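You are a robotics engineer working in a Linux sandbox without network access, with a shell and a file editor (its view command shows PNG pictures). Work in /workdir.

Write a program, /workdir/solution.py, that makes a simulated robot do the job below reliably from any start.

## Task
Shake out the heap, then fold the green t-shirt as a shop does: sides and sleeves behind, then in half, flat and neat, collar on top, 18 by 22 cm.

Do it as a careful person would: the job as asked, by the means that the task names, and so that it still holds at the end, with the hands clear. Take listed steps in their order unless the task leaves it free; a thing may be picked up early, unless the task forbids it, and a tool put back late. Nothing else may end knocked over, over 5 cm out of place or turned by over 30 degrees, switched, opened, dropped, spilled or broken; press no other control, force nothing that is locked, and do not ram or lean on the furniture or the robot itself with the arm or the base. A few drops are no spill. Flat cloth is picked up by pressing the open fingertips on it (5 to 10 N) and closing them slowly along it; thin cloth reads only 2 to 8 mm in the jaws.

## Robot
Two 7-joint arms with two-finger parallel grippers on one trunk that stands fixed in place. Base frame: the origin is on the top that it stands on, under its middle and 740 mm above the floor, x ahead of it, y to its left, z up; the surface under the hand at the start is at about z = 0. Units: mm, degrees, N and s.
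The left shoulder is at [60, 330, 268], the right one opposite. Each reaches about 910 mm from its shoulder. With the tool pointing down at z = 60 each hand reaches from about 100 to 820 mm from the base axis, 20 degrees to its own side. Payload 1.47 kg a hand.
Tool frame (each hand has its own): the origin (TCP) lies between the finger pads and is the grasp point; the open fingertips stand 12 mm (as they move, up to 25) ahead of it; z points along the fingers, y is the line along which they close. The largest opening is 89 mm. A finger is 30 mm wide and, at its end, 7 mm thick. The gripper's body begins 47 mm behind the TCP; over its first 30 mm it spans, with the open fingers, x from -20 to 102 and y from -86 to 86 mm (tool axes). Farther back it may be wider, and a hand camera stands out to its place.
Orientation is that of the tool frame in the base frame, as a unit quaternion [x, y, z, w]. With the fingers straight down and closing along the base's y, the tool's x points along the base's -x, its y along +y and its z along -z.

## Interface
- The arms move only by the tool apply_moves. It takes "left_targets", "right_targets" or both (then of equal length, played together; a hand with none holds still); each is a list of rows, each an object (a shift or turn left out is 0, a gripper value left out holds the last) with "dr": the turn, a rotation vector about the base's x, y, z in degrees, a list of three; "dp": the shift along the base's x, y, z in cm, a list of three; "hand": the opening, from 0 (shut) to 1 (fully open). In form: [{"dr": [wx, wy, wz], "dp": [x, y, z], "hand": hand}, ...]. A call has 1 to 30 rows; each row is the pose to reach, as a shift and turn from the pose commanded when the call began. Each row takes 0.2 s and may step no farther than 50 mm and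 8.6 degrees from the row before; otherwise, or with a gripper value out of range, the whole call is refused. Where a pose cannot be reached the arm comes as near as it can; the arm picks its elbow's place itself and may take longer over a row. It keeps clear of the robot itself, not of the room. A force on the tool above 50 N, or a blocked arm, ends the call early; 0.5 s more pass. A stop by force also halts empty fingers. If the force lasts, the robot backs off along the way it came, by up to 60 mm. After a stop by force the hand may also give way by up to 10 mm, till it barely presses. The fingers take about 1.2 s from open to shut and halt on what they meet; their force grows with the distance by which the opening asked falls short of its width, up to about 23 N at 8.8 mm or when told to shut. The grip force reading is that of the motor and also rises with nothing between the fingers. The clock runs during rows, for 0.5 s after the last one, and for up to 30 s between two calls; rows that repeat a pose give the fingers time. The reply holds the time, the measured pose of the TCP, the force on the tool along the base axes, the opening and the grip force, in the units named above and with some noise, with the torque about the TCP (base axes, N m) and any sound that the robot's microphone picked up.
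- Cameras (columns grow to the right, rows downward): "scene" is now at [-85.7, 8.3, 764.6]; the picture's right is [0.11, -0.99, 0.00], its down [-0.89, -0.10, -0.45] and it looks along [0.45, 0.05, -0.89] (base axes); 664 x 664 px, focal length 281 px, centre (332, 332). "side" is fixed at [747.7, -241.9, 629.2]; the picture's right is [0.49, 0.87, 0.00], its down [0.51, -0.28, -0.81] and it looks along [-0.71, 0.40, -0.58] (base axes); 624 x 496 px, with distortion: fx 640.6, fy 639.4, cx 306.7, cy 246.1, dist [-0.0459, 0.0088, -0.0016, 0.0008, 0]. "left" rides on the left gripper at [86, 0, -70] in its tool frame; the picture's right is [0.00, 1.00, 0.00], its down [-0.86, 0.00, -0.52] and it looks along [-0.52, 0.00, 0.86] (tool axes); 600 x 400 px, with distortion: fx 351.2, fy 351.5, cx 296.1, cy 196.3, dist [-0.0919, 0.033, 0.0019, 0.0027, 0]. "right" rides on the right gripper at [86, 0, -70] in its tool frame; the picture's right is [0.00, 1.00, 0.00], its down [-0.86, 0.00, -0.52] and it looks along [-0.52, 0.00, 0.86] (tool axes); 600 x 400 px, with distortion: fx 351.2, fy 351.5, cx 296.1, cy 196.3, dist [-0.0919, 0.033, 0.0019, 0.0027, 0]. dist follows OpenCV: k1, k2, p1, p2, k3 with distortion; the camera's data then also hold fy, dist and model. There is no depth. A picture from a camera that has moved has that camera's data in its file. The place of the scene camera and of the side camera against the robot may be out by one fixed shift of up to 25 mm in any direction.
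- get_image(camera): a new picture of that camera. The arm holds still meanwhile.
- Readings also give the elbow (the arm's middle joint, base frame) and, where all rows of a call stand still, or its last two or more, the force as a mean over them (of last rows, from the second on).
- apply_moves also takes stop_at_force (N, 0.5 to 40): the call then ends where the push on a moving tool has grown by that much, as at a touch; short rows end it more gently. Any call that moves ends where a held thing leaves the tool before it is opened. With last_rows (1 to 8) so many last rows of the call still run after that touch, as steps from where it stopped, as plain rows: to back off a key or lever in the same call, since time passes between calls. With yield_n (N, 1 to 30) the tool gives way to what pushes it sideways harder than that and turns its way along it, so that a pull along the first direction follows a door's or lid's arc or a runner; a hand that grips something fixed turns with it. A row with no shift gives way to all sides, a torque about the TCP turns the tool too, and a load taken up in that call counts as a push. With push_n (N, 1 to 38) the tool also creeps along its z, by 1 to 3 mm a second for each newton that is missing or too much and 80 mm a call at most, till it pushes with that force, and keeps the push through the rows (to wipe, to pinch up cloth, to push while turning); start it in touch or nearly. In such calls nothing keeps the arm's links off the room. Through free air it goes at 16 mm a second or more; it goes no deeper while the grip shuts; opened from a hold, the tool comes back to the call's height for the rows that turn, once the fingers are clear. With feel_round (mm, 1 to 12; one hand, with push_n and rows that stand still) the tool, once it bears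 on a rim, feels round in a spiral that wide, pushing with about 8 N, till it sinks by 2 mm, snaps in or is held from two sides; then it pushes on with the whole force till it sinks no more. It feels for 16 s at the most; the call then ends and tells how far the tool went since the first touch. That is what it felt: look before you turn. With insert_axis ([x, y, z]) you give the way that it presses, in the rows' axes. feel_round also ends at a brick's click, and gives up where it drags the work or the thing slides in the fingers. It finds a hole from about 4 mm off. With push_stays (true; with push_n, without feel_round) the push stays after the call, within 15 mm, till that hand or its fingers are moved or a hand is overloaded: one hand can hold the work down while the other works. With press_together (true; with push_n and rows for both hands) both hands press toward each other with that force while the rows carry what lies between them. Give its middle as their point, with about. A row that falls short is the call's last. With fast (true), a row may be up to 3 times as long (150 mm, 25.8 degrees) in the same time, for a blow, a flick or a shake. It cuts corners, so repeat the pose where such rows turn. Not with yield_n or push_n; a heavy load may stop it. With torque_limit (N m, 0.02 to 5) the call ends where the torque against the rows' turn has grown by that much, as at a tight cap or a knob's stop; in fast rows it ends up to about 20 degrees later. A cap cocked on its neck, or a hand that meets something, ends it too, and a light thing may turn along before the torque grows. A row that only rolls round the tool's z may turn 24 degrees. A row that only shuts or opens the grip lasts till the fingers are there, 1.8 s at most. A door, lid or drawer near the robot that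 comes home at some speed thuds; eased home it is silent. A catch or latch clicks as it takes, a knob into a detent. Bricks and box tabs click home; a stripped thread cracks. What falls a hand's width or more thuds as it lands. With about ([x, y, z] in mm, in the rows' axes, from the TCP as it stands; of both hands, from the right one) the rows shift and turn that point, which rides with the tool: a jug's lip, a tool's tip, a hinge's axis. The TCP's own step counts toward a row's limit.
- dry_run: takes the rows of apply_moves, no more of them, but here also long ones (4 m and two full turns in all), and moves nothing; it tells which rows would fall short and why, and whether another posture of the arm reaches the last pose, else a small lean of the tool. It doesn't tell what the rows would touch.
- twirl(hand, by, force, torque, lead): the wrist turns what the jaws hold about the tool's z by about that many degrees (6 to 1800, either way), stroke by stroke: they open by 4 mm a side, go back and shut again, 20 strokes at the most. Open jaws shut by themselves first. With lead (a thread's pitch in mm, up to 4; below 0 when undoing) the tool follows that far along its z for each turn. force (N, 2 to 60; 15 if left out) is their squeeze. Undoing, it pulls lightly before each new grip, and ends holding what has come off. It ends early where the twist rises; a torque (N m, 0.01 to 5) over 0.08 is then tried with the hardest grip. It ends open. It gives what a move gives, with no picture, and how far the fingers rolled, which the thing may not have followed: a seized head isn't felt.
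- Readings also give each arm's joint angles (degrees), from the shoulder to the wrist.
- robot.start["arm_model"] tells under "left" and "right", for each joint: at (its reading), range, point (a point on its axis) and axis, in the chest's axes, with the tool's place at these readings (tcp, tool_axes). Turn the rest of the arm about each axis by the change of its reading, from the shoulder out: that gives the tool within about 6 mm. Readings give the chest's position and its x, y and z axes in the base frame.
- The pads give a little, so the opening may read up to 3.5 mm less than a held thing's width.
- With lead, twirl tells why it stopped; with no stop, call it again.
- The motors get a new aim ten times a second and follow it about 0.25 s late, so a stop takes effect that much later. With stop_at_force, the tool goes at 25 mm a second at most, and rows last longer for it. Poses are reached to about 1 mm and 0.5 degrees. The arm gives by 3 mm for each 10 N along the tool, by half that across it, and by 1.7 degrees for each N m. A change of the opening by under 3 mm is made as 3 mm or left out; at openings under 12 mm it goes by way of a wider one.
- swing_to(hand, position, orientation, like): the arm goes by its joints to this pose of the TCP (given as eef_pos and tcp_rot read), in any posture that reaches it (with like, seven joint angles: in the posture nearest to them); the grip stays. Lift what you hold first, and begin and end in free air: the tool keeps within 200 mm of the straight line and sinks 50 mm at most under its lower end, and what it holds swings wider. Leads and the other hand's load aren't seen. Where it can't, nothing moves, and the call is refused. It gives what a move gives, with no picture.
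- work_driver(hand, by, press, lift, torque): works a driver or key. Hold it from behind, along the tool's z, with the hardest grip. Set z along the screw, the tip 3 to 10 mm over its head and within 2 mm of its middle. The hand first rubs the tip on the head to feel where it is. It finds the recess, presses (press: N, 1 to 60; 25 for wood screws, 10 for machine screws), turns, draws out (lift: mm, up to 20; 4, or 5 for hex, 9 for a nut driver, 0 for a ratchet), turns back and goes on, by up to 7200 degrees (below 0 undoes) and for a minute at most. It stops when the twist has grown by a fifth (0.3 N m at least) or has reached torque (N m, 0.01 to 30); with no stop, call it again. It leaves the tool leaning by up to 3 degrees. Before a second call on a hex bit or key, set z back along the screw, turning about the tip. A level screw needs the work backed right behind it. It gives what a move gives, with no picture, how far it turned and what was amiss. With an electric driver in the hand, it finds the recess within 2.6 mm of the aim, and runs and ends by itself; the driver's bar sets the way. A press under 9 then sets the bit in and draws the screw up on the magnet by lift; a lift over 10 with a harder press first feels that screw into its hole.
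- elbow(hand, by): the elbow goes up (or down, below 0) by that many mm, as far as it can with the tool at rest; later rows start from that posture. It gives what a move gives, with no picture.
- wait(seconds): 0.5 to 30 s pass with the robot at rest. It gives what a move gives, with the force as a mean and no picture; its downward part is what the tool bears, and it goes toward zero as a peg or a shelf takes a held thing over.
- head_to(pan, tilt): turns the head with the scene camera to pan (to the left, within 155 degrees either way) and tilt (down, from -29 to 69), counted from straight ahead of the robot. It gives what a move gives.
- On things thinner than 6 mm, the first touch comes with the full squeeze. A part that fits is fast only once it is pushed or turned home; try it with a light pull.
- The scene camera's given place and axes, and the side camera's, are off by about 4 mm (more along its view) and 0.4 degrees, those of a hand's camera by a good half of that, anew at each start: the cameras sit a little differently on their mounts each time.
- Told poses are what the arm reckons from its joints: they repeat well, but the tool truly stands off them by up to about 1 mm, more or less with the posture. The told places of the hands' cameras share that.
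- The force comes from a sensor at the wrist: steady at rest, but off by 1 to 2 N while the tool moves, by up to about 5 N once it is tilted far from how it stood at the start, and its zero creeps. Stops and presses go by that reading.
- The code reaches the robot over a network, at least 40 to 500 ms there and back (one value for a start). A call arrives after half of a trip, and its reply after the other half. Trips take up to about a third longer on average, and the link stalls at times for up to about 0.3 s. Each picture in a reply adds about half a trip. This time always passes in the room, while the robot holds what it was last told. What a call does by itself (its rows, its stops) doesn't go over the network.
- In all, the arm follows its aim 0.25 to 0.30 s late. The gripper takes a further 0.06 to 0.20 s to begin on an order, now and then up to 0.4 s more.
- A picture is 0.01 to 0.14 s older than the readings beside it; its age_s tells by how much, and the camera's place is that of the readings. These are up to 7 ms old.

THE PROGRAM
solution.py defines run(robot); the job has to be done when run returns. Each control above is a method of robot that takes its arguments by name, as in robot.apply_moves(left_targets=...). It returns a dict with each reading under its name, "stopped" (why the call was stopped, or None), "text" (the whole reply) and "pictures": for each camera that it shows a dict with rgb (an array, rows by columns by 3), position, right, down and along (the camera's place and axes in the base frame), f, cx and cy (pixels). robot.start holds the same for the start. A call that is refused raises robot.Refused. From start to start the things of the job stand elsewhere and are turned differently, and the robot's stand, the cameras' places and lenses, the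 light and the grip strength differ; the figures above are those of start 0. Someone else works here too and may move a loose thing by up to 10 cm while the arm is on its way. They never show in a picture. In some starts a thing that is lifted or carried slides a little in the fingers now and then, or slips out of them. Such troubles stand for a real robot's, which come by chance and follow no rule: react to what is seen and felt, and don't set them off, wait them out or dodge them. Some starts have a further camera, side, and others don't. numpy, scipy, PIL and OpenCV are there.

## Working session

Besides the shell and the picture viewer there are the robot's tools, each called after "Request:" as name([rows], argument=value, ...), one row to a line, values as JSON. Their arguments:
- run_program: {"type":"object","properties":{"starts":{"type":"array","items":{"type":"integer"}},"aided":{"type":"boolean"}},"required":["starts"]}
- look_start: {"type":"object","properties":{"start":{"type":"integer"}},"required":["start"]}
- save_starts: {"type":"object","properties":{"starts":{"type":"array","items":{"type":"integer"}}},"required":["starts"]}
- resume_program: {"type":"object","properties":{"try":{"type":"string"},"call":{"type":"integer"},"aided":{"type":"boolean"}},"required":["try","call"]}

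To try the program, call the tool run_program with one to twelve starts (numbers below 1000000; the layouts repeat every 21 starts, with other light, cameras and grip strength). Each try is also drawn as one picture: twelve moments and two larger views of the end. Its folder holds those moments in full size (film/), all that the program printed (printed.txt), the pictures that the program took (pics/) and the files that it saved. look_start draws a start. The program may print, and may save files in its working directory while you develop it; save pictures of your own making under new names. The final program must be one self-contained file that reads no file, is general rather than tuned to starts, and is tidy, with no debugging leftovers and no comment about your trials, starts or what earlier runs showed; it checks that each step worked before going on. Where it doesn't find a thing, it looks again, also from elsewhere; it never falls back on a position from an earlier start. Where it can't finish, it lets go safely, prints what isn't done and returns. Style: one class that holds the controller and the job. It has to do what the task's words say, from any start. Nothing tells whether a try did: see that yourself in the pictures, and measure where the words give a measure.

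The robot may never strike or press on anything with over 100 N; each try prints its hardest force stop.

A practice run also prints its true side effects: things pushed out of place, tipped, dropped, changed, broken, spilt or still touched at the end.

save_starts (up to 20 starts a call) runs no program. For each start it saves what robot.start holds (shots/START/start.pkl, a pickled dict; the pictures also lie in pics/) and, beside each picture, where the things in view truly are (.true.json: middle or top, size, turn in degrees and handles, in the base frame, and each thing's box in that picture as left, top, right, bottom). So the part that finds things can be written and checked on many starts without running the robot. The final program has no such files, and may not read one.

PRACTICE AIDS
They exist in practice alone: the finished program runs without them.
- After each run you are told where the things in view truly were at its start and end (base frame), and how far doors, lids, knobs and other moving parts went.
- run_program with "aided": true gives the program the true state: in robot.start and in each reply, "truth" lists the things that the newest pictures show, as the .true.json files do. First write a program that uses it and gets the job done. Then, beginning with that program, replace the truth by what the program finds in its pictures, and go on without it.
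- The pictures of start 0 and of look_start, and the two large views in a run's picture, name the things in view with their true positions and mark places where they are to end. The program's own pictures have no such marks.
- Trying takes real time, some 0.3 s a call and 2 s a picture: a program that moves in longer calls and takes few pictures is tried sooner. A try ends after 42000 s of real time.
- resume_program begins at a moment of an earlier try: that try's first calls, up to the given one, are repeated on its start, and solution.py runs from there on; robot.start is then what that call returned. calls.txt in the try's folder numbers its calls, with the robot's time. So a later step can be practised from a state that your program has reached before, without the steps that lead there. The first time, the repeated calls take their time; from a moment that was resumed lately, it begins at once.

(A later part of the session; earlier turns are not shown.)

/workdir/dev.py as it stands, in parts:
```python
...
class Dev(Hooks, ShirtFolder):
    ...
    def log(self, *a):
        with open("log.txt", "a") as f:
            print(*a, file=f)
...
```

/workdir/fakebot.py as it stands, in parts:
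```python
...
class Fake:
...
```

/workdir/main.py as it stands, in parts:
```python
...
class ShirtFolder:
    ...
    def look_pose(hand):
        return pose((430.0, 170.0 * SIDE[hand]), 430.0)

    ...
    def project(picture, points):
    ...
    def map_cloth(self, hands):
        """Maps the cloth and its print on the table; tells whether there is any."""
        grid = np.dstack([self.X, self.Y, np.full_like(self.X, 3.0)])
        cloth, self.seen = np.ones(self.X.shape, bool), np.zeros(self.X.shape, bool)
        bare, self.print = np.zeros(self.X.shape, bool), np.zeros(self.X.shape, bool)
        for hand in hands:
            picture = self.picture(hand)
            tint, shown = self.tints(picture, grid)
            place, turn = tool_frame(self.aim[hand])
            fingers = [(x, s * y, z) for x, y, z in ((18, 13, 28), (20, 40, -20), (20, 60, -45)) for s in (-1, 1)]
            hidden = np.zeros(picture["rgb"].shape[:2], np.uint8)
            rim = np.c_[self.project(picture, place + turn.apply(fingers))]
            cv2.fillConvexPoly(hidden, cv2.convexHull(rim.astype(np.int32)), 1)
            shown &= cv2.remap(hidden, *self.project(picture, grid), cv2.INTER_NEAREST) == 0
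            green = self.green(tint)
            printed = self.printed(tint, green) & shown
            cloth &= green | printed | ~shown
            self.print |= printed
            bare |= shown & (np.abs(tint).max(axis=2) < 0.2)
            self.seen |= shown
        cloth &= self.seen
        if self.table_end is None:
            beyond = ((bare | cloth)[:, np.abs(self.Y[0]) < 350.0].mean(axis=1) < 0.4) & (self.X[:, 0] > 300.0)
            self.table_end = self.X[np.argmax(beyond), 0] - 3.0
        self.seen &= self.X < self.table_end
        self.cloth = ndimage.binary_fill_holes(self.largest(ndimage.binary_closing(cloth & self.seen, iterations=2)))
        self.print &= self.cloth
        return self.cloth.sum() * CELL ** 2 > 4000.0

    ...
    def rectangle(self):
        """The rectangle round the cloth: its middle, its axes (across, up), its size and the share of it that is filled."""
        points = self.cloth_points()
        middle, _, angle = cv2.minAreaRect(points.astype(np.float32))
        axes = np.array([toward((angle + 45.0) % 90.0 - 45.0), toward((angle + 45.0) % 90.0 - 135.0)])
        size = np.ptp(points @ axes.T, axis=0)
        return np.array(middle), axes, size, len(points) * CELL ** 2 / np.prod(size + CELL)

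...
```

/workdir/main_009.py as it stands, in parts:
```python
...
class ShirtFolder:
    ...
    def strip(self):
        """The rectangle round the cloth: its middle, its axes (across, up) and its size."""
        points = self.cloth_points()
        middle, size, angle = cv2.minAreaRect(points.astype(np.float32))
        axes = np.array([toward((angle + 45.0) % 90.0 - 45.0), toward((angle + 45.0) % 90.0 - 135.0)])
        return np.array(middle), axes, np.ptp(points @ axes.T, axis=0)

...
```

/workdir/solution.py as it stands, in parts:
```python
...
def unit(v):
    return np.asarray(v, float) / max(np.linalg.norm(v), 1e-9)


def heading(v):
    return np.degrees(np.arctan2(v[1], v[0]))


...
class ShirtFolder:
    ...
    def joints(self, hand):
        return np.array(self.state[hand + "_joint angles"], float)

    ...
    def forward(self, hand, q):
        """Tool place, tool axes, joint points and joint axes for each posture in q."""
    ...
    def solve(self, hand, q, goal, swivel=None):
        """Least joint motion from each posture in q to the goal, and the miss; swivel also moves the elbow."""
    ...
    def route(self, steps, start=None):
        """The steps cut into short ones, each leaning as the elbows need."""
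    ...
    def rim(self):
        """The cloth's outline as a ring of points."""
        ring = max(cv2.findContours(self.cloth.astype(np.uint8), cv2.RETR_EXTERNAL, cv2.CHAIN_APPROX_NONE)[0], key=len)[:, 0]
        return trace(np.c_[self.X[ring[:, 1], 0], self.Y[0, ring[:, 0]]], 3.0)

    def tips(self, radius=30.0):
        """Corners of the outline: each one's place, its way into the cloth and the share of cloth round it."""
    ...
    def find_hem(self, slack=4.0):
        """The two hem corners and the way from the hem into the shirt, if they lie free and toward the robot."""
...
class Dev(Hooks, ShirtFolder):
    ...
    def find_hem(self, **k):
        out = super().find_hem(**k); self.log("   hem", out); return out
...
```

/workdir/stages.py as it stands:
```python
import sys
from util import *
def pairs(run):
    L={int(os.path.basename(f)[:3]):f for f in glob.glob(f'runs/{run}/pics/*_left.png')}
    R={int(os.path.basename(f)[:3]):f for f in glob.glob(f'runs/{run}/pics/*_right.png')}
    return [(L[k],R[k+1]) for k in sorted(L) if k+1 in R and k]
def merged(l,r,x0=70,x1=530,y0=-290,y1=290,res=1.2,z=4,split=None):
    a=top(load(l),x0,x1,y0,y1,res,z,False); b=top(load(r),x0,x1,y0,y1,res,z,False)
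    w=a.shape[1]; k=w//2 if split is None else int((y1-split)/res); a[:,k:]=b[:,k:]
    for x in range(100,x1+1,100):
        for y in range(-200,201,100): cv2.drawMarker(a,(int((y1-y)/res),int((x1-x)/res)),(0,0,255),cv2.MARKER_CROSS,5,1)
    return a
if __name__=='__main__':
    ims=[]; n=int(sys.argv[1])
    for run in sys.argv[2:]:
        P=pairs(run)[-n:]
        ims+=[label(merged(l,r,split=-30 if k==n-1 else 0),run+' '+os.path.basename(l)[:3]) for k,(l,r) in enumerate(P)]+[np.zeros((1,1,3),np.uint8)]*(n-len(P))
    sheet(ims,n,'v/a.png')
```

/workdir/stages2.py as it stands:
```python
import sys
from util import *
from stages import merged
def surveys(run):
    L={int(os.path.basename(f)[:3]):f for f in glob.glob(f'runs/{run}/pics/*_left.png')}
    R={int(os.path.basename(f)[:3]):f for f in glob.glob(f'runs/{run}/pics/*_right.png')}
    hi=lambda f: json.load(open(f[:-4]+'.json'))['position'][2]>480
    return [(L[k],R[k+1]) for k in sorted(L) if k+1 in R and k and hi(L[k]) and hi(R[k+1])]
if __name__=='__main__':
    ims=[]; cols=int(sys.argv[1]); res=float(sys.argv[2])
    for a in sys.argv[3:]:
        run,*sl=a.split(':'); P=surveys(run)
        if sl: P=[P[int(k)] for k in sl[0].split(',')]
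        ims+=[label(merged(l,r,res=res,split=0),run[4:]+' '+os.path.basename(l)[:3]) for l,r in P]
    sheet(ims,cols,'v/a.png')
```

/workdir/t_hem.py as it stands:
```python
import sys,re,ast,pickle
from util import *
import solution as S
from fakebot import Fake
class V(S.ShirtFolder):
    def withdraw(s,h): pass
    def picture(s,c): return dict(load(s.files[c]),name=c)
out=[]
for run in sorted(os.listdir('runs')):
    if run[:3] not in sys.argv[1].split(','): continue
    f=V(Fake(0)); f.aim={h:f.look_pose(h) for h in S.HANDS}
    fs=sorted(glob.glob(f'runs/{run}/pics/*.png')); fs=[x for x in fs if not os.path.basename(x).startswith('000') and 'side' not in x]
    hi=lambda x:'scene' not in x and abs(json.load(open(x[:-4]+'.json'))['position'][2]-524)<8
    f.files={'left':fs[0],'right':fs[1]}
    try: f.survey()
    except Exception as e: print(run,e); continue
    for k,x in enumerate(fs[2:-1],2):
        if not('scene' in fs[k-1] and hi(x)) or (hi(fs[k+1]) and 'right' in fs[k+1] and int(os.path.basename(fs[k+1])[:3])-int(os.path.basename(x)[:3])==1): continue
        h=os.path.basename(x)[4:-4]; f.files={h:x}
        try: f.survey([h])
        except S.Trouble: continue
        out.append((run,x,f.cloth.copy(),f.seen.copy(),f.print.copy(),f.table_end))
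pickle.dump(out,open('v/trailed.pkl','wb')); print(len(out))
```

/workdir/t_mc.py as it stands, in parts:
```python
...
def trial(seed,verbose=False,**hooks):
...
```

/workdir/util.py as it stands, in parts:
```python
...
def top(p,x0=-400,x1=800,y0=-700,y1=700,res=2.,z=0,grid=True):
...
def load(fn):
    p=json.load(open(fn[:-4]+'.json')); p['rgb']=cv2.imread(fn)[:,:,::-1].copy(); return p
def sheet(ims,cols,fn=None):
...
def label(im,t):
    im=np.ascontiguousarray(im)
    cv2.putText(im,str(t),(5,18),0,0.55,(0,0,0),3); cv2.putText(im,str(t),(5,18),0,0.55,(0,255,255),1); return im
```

View /workdir/v/b.png

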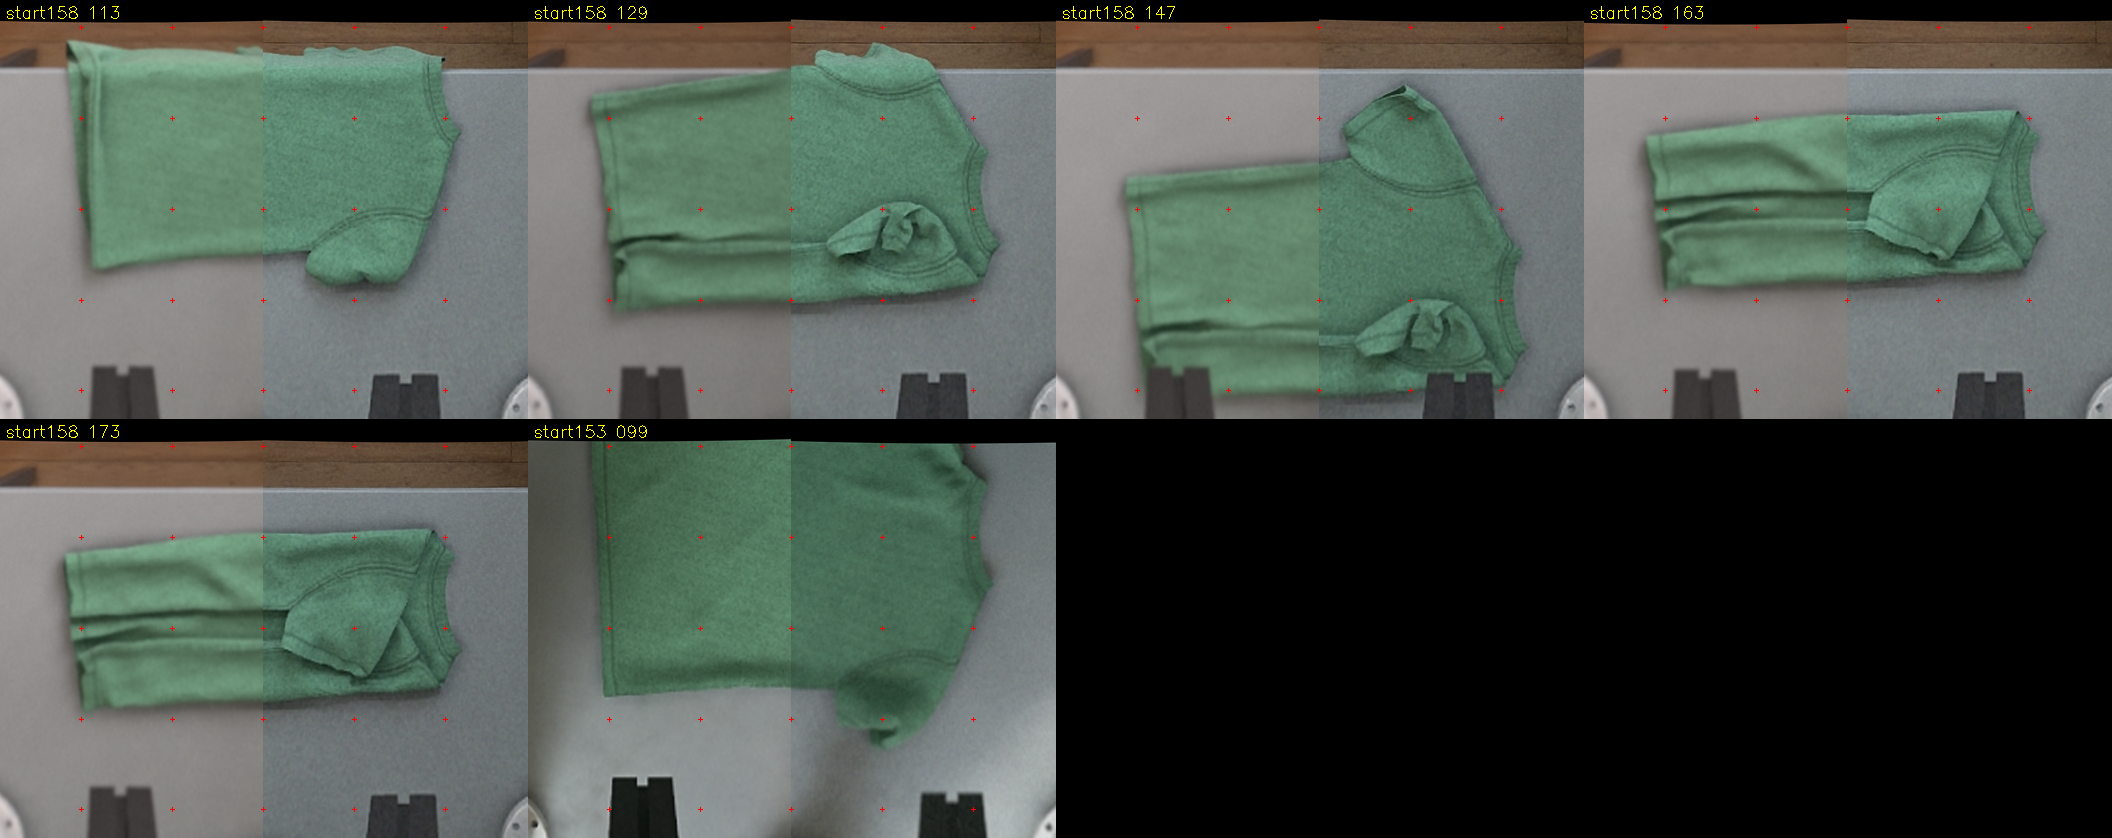

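```bash
cd /workdir; cat > t_lays.py <<'E'
from stages2 import *
import re
ims=[]
for run in sorted(os.listdir('runs')):
    if run[:3] not in sys.argv[1].split(','): continue
    fs=sorted(glob.glob(f'runs/{run}/pics/*.png'))
    for l,r in surveys(run):
        k=fs.index(l)
        prev=[f for f in fs[:k] if 'side' not in f]
        if prev and 'scene' in prev[-1] and not os.path.basename(prev[-1]).startswith('000') and int(os.path.basename(l)[:3])-int(os.path.basename(prev[-1])[:3])>4:
            P=load(prev[-1]); Z,Y=np.meshgrid(np.arange(500,0,-2.),np.arange(280,-280,-2.),indexing='ij')
            uv=project(P,np.stack([np.full_like(Z,380.),Y,Z],-1)).astype(np.float32)
            a=cv2.remap(np.ascontiguousarray(P['rgb'][:,:,::-1]),uv[...,0],uv[...,1],cv2.INTER_CUBIC)
            b=merged(l,r,res=2.,split=0)
            w=min(a.shape[1],b.shape[1]); ims.append(label(np.vstack([a[:,:w],b[:,:w]]),run[1:]+' '+os.path.basename(l)[:3]))
sheet(ims,7,'v/a.png')
E
python t_lays.py 008,009,012,013
```

```text
(no output)
```

View /workdir/v/a.png

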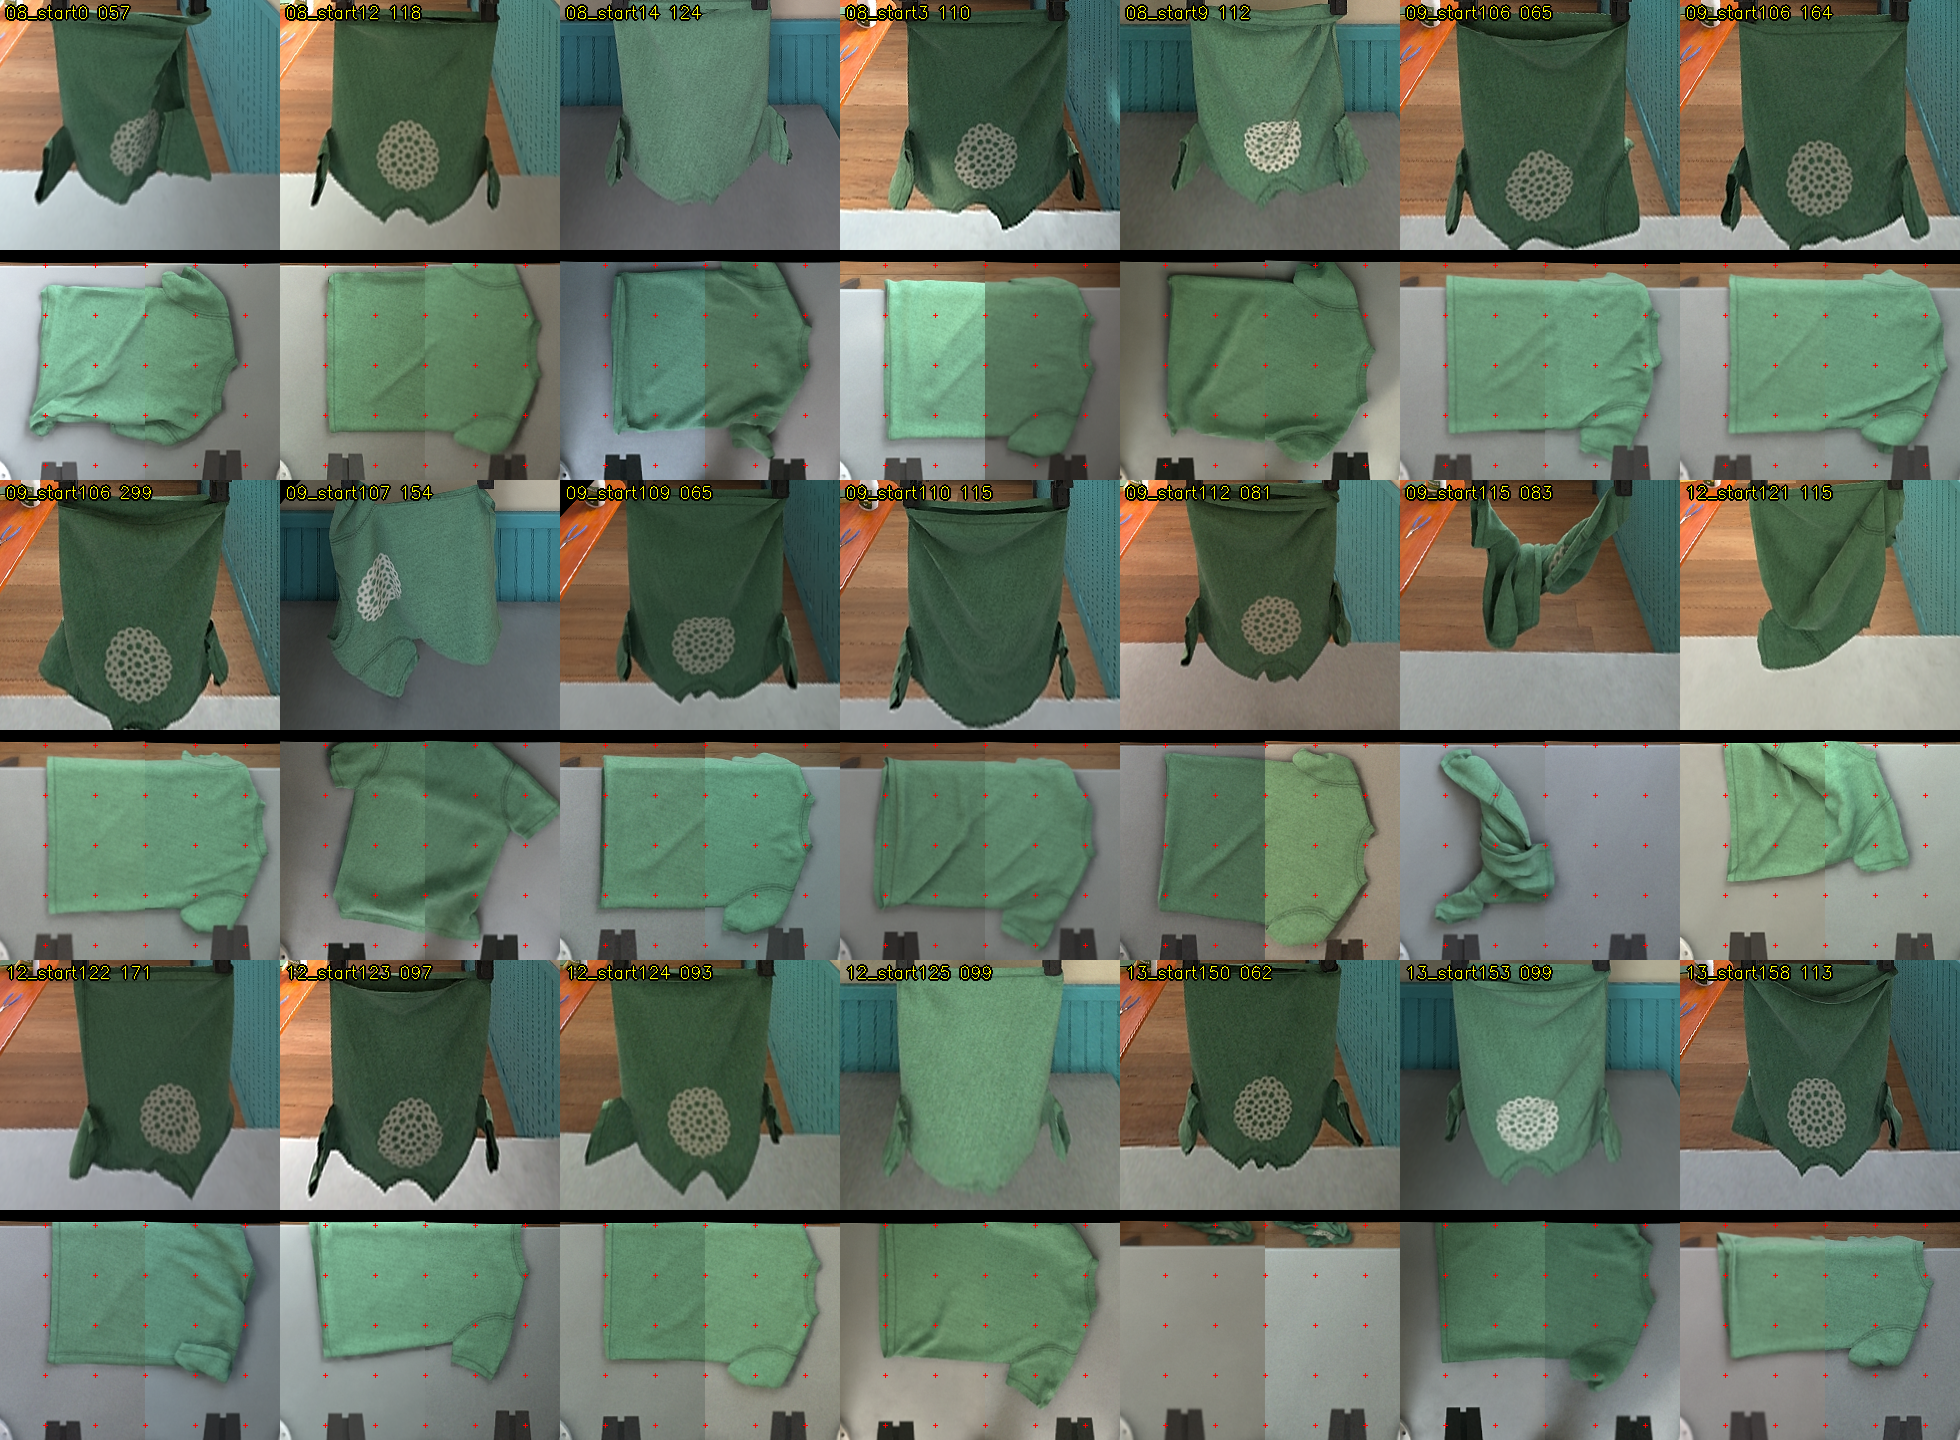

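```bash
cd /workdir; python t_hem.py 008,009,012,013; cat > t_hem4.py <<'E'
import pickle,sys
from util import *
import solution as S
from fakebot import Fake
f=S.ShirtFolder(Fake(0)); ims=[]
for run,x,f.cloth,f.seen,f.print,f.table_end in pickle.load(open('v/trailed.pkl','rb')):
    if run[4:]+os.path.basename(x)[:3] not in ('start130097','start167171','start153186','start153064','start167126','start150035','start150034','start158087','start150033','start158088','start167111') and not (run[:3]=='013' and f.find_hem()): continue
    im=top(load(x),150,480,-260,260,.8,4,False); label(im,run[2:].replace('start','')+' '+os.path.basename(x)[:3]+str([f.find_hem(s) is not None for s in (0,4)]))
    P=lambda p:(int((260-p[1])/.8),int((480-p[0])/.8))
    for p in f.rim(): cv2.circle(im,P(p),1,(255,0,0),-1)
    for t in f.tips(): cv2.circle(im,P(t[0]),4,(0,0,255),-1); cv2.putText(im,'%.2f %d,%d'%(t[2],*t[0]),P(t[0]+(-14,30)),0,.5,(0,0,255),1)
    ims.append(im)
sheet(ims,3,'v/a.png')
E
python t_hem4.py; grep -B8 -A6 "held {'left': {3}, 'right': {2}}" runs/013_start1{30,67,53}/log.txt | grep -E "truth|hanging" | cut -c1-190
```

```text
131
runs/013_start130/log.txt-   truth scene [[418, 142, 177], [405, -140, 173], [405, -225, 489], [410, 233, 489]] [353.0, -3.0, 431.0] 0.18 502.0 [[394, -244], [394, -244], [415, 233], [386, 2
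runs/013_start130/log.txt-   hanging (np.float64(333.0), np.float64(153.0))
runs/013_start130/log.txt-   truth left [[249, 157, 2], [216, -147, 8], [426, -232, 25], [435, 213, 9]] [356.0, -18.0, 12.0] 0.54 39.0 [[236, 144], [216, -147], [441, -232], [434, 227]]
runs/013_start167/log.txt-   truth scene [[407, 180, 207], [433, -102, 199], [390, -218, 489], [400, 214, 487]] [334.0, 12.0, 415.0] 0.22 515.0 [[416, -218], [405, 237], [391, 238], [375, -2
runs/013_start167/log.txt-   hanging (np.float64(294.0), np.float64(198.0))
runs/013_start167/log.txt-   truth right [[229, 189, 11], [254, -103, 2], [458, -206, 5], [451, 215, 27]] [380.0, 30.0, 16.0] 0.61 54.0 [[469, -218], [475, 217], [222, 184], [226, -92]]
runs/013_start153/log.txt-   truth scene [[384, 133, 170], [393, -145, 172], [402, -227, 492], [395, 233, 492]] [347.0, 2.0, 416.0] 0.21 503.0 [[425, 229], [377, 233], [390, -248], [390, -24
runs/013_start153/log.txt-   hanging (np.float64(330.0), np.float64(81.0))
```

View /workdir/v/a.png

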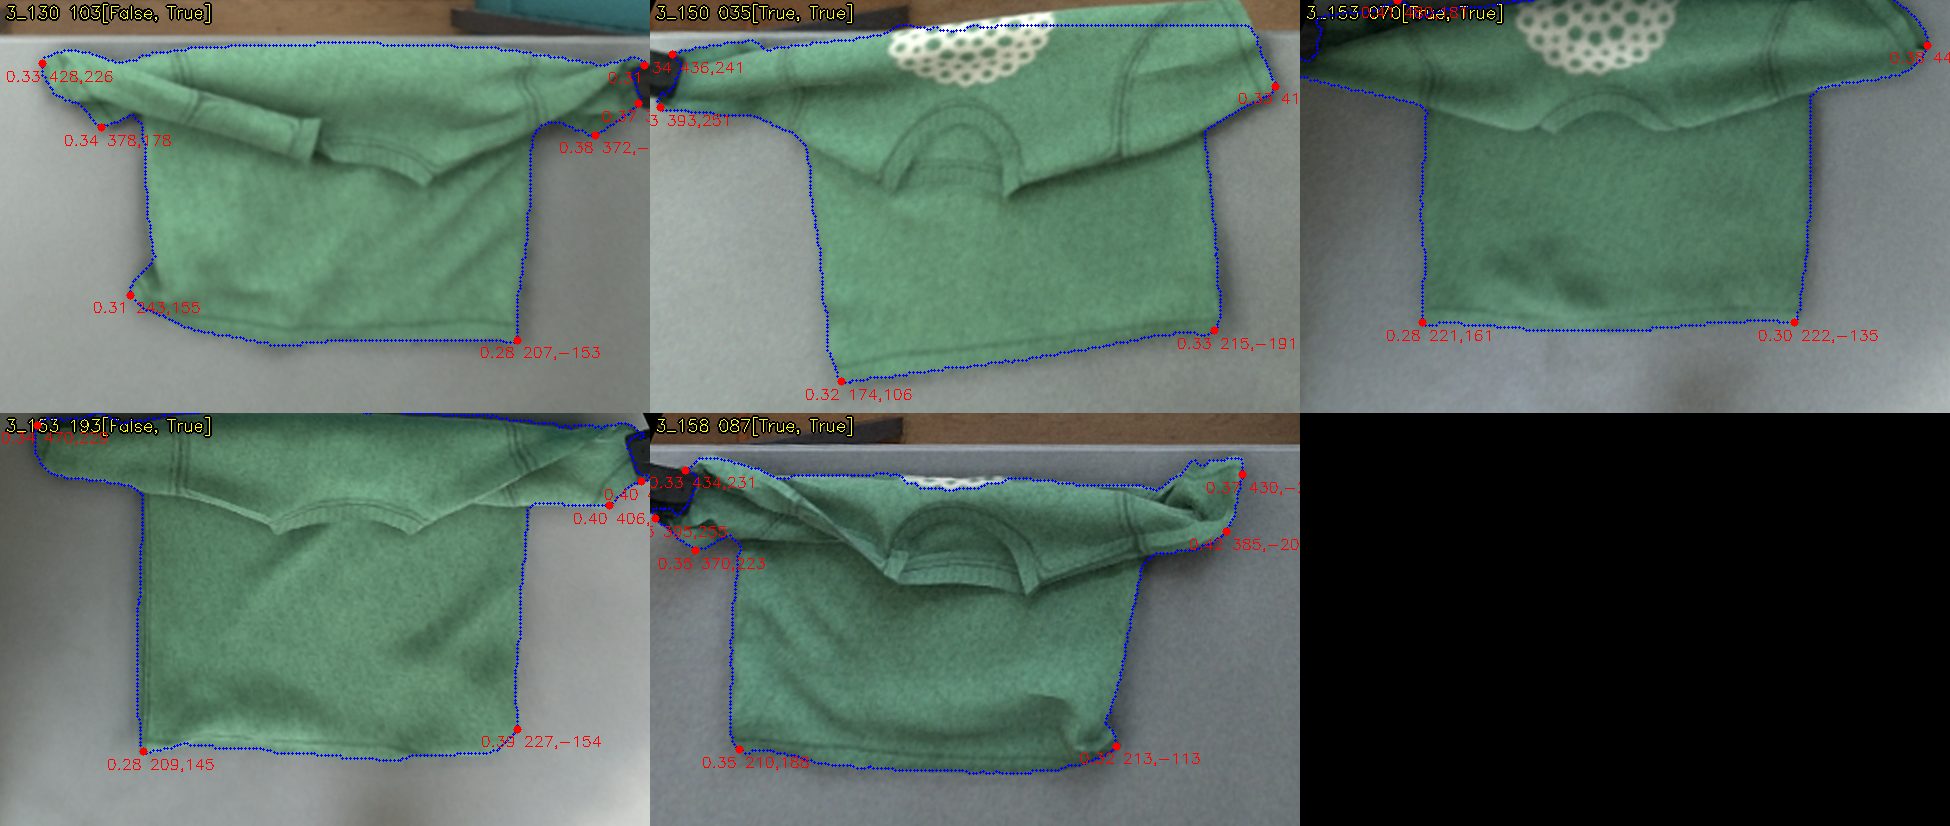

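```bash
cd /workdir; cat > t_hem5.py <<'E'
import pickle,sys,re
from util import *
import solution as S
from fakebot import Fake
f=S.ShirtFolder(Fake(0)); ims=[]
def loose(s,slack):
    ring,best=s.rim(),(np.inf,None); tips=[t for t in s.tips() if t[2]<.38+slack/150]
    for k,(a,ia,_) in enumerate(tips):
        for b,ib,_ in tips[:k]:
            span,al=np.linalg.norm(b-a),S.unit(b-a); up=np.array([-al[1],al[0]]); up*=np.sign(up@(ia+ib)); askew=abs(S.heading(up))
            if askew>20 or abs(span-310)>21+slack: continue
            hem,sides=(np.linalg.norm(l[:,None]-ring[None],axis=2).min(1) for l in (np.linspace(a,b,16),np.vstack([np.linspace(c,c+75*up,6) for c in (a,b)])))
            d=hem.mean()+sides.mean()
            if hem.max()<np.interp(askew,(6,14),(26,15))+slack and sides.max()<22+slack and d<best[0]: best=(d,(a,b,up),span,hem.max(),sides.max(),askew)
    return best
for run,x,f.cloth,f.seen,f.print,f.table_end in pickle.load(open('v/trailed.pkl','rb')):
    a,b=loose(f,0),loose(f,float(sys.argv[1]))
    if b[1] and not a[1]:
        im=top(load(x),120,510,-280,280,1.8,4,False); label(im,run[2:].replace('start','')+' '+os.path.basename(x)[:3])
        for p in b[1][:2]: cv2.circle(im,(int((280-p[1])/1.8),int((510-p[0])/1.8)),3,(0,0,255),-1)
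        cv2.putText(im,'d%.0f L%.0f h%.0f s%.0f a%.0f'%(b[0],*b[2:]),(2,208),0,.5,(0,0,255),1); ims.append(im)
sheet(ims,5,'v/a.png')
E
python t_hem5.py 12; cat > t_exit.py <<'E'
import sys,numpy as np, t_mc, fakebot, solution as S
np.set_printoptions(linewidth=200,suppress=True,precision=0)
T=t_mc.T; old=T.travel
def travel(s,steps,*a,**k):
    if sys._getframe(1).f_code.co_name=='lay_out' and len(steps)==2:
        rows=s.rows(s.route(steps),35.,15.)
        for h in S.HANDS:
            q=s.joints(h)[None]; Q=[q]
            for sw in (-6,-3,3,6): Q.append(s.solve(h,q,s.aim[h],swivel=np.array([sw]))[0])
            q=np.vstack(Q); print(h,'start',q[0],file=sys.stderr)
            for p in rows[h][1:]: q,_=s.solve(h,q,p)
            print(np.c_[q,s.forward(h,q)[2][:,3]],file=sys.stderr)
    return old(s,steps,*a,**k)
T.travel=travel
for k in sys.argv[1:]: t_mc.trial(int(k))
E
python t_exit.py 0 2 3 2>&1; grep -n -B6 "PUT DOWN the arms" runs/013_start127/log.txt | cut -c1-200
```

```text
left start [ 12. -27.  21. 168.  16.  47.  19.]
[[ 21. -26.  10. 124.   7.  93. -24. -18. 350. 555.]
 [ 25. -25.   7. 124.   6.  93. -23. -14. 357. 555.]
 [ 23. -25.   9. 124.   6.  93. -23. -16. 354. 555.]
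 [ 19. -26.  12. 124.   7.  93. -25. -20. 347. 554.]
 [ 18. -26.  13. 124.   8.  93. -25. -22. 343. 554.]]
right start [  41.   54.   19.   66.  -32.   56. -108.]
[[   9.   -0.   19.  101.    0.   79.  -99.  105. -306.  561.]
 [  14.   -0.   13.  101.    0.   79.  -99.  105. -306.  561.]
 [  11.   -0.   16.  101.    0.   79.  -99.  105. -306.  561.]
 [   6.   -0.   21.  101.    0.   79.  -99.  105. -306.  561.]
 [   3.   -0.   24.  101.    0.   79.  -99.  105. -306.  561.]]
0 505.0 t 204 calls 88 {'miss': 2, 'room': -2, 'arms': 26} ready 1 ok
left start [  -5.   16.   17.  126.    5.   37. -169.]
[[   9.   -4.   14.  105.    1.   78. -104.   89.  313.  564.]
 [   5.   -4.   18.  105.    1.   78. -104.   88.  312.  564.]
 [   7.   -4.   16.  105.    1.   78. -104.   89.  312.  564.]
 [  11.   -4.   12.  105.    1.   78. -104.   89.  313.  564.]
 [  13.   -4.   10.  105.    1.   78. -103.   89.  314.  564.]]
right start [ 37.  38.  39. 100. -24.  53.  85.]
[[   5.  -30.   28.  124.   14.   88.  -26.  -47. -314.  545.]
 [  10.  -29.   24.  124.   12.   88.  -24.  -40. -326.  548.]
 [   7.  -29.   26.  124.   13.   88.  -25.  -44. -320.  547.]
 [   2.  -31.   30.  124.   15.   89.  -27.  -51. -308.  543.]
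 [  -0.  -31.   32.  124.   16.   89.  -28.  -54. -302.  542.]]
2 505.0 t 177 calls 76 {'miss': 2, 'room': -5, 'arms': 21} ready 1 ok
left start [ 16. -27.  17. 168.  13.  46.  21.]
[[ 26. -25.   7. 124.   6.  93. -23. -13. 358. 555.]
 [ 30. -25.   4. 124.   4.  93. -21.  -9. 365. 555.]
 [ 28. -25.   5. 124.   5.  93. -22. -11. 361. 555.]
 [ 24. -25.   9. 124.   6.  93. -23. -15. 354. 555.]
 [ 22. -26.  10. 124.   7.  93. -24. -17. 351. 555.]]
right start [  34.   57.   32.   65.  -44.   60. -103.]
[[ -12.   -0.   40.  101.    0.   79.  -99.  105. -306.  561.]
 [  -6.   -0.   33.  101.    0.   79.  -99.  105. -306.  561.]
 [  -9.   -0.   36.  101.    0.   79.  -99.  105. -306.  561.]
 [ -16.   -0.   43.  101.    0.   79.  -99.  105. -305.  561.]
 [ -20.   -0.   47.  101.    0.   79.  -99.  105. -305.  561.]]
3 505.0 t 181 calls 78 {'miss': 2, 'room': -12, 'arms': 18} ready 1 ok
50-   pinch {'left': [225.0, -173.0, 0.0, -71.0, 0.0, -0.0, 38.0]}
51-prepare        swing real 34 t 104.6   l [429, 170, 431, 0, 0, 0] F[0.4, 0.3, -0.6] w0.0 el[57, 316, 565] r [419, -132, 30, 0, 20, -12] F[-0.1, 0.0, 0.1] w3.6 el[199, -315, 531]
52-prepare        swing real 28 t 106.0   l [429, 170, 431, 0, 0, 0] F[0.3, 0.2, -0.5] w0.0 el[57, 316, 565] r [419, -132, 30, 0, 20, -12] F[0.0, 0.0, -0.1] w3.6 el[210, -347, 525]
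53-pinch          apply real 49 t 108.4   l [224, -173, 52, -71, 0, 0] F[0.1, 0.0, 0.1] w38.4 el[179, 199, 507] r [419, -132, 30, 0, 20, -12] F[0.0, -0.2, 0.0] w3.6 el[210, -347, 525]
54-pinch          apply real 33 t 110.1   l [224, -173, 4, -71, 0, 0] F[0.0, -0.4, 3.1] w38.4 el[193, 180, 488] r [419, -132, 30, 0, 20, -12] F[0.1, -0.2, 0.1] w3.6 el[210, -347, 525]
55-pinch          apply real 45 t 112.1   l [226, -174, 4, -71, 0, 0] F[1.3, 0.2, 5.5] w2.3 el[192, 180, 488] r [419, -132, 30, 0, 20, -12] F[0.0, -0.3, 0.2] w3.6 el[210, -347, 525]
56:   PUT DOWN the arms have too little room for a move
```

View /workdir/v/a.png

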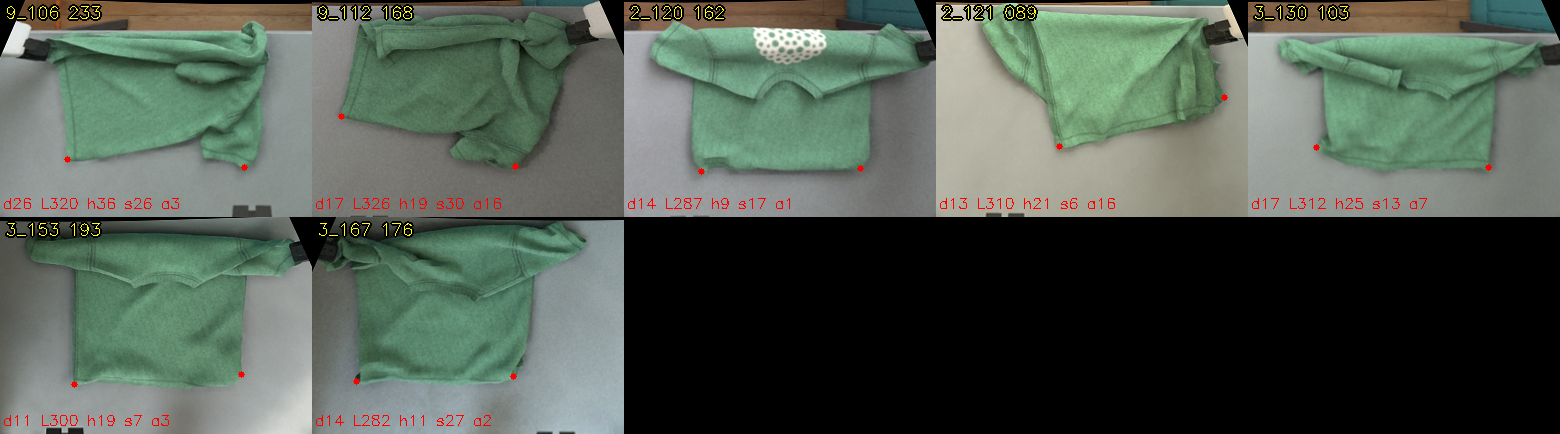

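```bash
cd /workdir; python - <<'E'
import re,glob,ast
for f in sorted(glob.glob('runs/00[89]*/log.txt')+glob.glob('runs/01*/log.txt')):
    L=[l for l in open(f) if ' el[' in l]
    for k,l in enumerate(L):
        e=[ast.literal_eval(x) for x in re.findall(r'el(\[.*?\])',l)]
        if k>1 and (max(abs(x[1]) for x in e)>395 or min(x[0] for x in e)<-110): print(f[5:17],re.sub(r' F\[.*?\]|real \d+ |\s(?=\s)','',l.strip())[:170])
E
echo; grep -h -A1 "^release" runs/01[23]*/log.txt | grep "^lay_out" | cut -c40-200
```

```text
009_start106 fold_side apply t 340.3 l [78, 166, 10, -87, 16, -18] w2.3 el[-9, 330, 558] r [42, -137, 10, 92, 38, -12] w3.2 el[115, -414, 548]
009_start106 fold_side apply t 623.1 l [78, 167, 10, -87, 16, -18] w2.0 el[-8, 332, 558] r [42, -142, 11, 93, 38, -12] w2.0 el[109, -420, 548]
013_start153 lay_out apply t 170.5 l [484, 150, 300, -126, 0, 0] w0.0 el[88, 311, 564] r [297, -109, 300, 54, 5, 2] w0.0 el[169, -491, 494]
013_start153 prepare swing t 172.0 l [484, 149, 300, -126, 0, 0] w0.0 el[89, 311, 564] r [296, -109, 300, 54, 5, 2] w0.0 el[104, -463, 530]
013_start153 prepare swing t 173.6 l [484, 149, 300, -126, 0, 0] w0.0 el[89, 311, 564] r [296, -109, 300, 54, 5, 2] w0.0 el[34, -415, 552]

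l [483, 149, 300, -126, 0, 0] F[0.2, -0.1, 0.6] w0.0 el[89, 314, 564] r [296, -109, 299, 54, 5, 2] F[0.4, 0.0, 0.4] w0.0 el[-52, -307, 543]
l [296, 149, 299, -54, 11, -4] F[-0.3, 0.2, -0.6] w0.0 el[-18, 348, 555] r [484, -110, 300, 126, 0, 0] F[0.0, 0.1, 0.0] w0.0 el[104, -306, 561]
 [484, 150, 299, -126, 0, 0] F[-0.4, 0.0, -0.2] w0.0 el[90, 312, 564] r [296, -110, 300, 54, 5, 2] F[-0.3, 0.1, -0.1] w0.0 el[-55, -301, 541]
l [484, 150, 300, -126, 0, 0] F[-0.2, -0.5, 0.4] w0.0 el[88, 311, 564] r [297, -109, 300, 54, 5, 2] F[0.7, 0.1, 0.4] w0.0 el[169, -491, 494]
l [484, 150, 299, -126, 0, 0] F[-0.2, 0.0, -0.2] w0.0 el[89, 312, 564] r [296, -110, 300, 54, 5, 2] F[0.0, 0.4, 0.0] w0.0 el[-52, -308, 543]
```

```bash
cd /workdir; cat > t_size.py <<'E'
import sys,re,ast
from stages2 import *
import importlib.util
src=open('main.py').read().replace('np.full_like(self.X, 3.0)','np.full_like(self.X, self.H)'); S=type(sys)('S'); exec(src,S.__dict__)
from fakebot import Fake
class V(S.ShirtFolder):
    def picture(s,c): return dict(load(s.files[c]),name=c)
ims=[]
for run,ks in (('012_start123',(4,5)),('012_start124',(6,7,9)),('012_start125',(5,6,8)),('013_start158',(5,8))):
    P=surveys(run); f=V(Fake(0)); f.aim={h:f.look_pose(h) for h in S.HANDS}; f.H=3.
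    f.files=dict(zip(S.HANDS,P[0])); f.map_cloth(S.HANDS)
    for k in ks:
        if k>=len(P): k=len(P)-1
        f.files=dict(zip(S.HANDS,P[k])); out=[]
        for f.H in (3.,10.,16.,22.):
            f.map_cloth(S.HANDS); m,a,size,fill=f.rectangle(); out.append('%d: %s %.2f'%(f.H,size.round().astype(int),fill))
        print(run,os.path.basename(P[k][0]),*out,sep='  ')
E
python t_size.py; ls runs/013_start158/pics | sed -n '28,60p' | tr '\n' ' '; python -c "
import json;print(json.dumps(json.load(open('shots/0/pics/'+sorted(__import__('os').listdir('shots/0/pics'))[2])))[:900])"; ls shots/0/pics
```

```text
012_start123  129_left.png  3: [176 443] 0.93  10: [173 436] 0.92  16: [170 427] 0.92  22: [168 418] 0.92
012_start123  155_left.png  3: [185 214] 0.92  10: [183 213] 0.90  16: [181 208] 0.89  22: [179 202] 0.90
012_start124  138_left.png  3: [182 435] 0.93  10: [178 432] 0.94  16: [177 423] 0.94  22: [173 415] 0.94
012_start124  166_left.png  3: [188 210] 0.93  10: [186 208] 0.93  16: [183 206] 0.93  22: [181 199] 0.94
012_start124  188_left.png  3: [185 217] 0.95  10: [183 214] 0.95  16: [181 211] 0.95  22: [178 205] 0.95
012_start125  146_left.png  3: [186 439] 0.93  10: [183 439] 0.93  16: [181 433] 0.92  22: [179 428] 0.91
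012_start125  171_left.png  3: [199 220] 0.91  10: [196 220] 0.91  16: [195 220] 0.89  22: [193 217] 0.88
012_start125  195_left.png  3: [197 225] 0.92  10: [194 226] 0.92  16: [192 224] 0.90  22: [190 217] 0.91
013_start158  163_left.png  3: [185 432] 0.91  10: [181 434] 0.92  16: [179 429] 0.92  22: [178 425] 0.91
013_start158  173_left.png  3: [187 429] 0.92  10: [184 429] 0.92  16: [181 427] 0.92  22: [179 422] 0.92
081_scene.png 087_right.json 087_right.png 091_left.json 091_left.png 092_right.json 092_right.png 096_left.json 096_left.png 097_right.json 097_right.png 106_scene.json 106_scene.png 113_left.json 113_left.png 114_right.json 114_right.png 117_left.json 117_left.png 118_right.json 118_right.png 123_left.json 123_left.png 124_right.json 124_right.png 125_side.json 125_side.png 129_left.json 129_left.png 130_right.json 130_right.png 135_left.json 135_left.png {"time_s": 0.0, "things": [{"name": "green t-shirt", "centre": [300.0, 16.0, 28.0], "corners": [[178.0, 49.0, 8.0], [310.0, -83.0, 38.0], [401.0, -48.0, 13.0], [301.0, 128.0, 11.0]], "top_z": 73.0, "own_corners": [[365.0, 7.0, 2.0], [325.0, 90.0, 2.0], [291.0, 113.0, 1.0], [355.0, -59.0, 1.0]], "lies_open": 0.2, "neck": [199.0, 23.0, 2.0], "box": [61, -15, 266, 117]}]}
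000_left.json
000_left.png
000_left.true.json
000_right.json
000_right.png
000_right.true.json
000_scene.json
000_scene.png
000_scene.true.json
000_side.json
000_side.png
000_side.true.json
```

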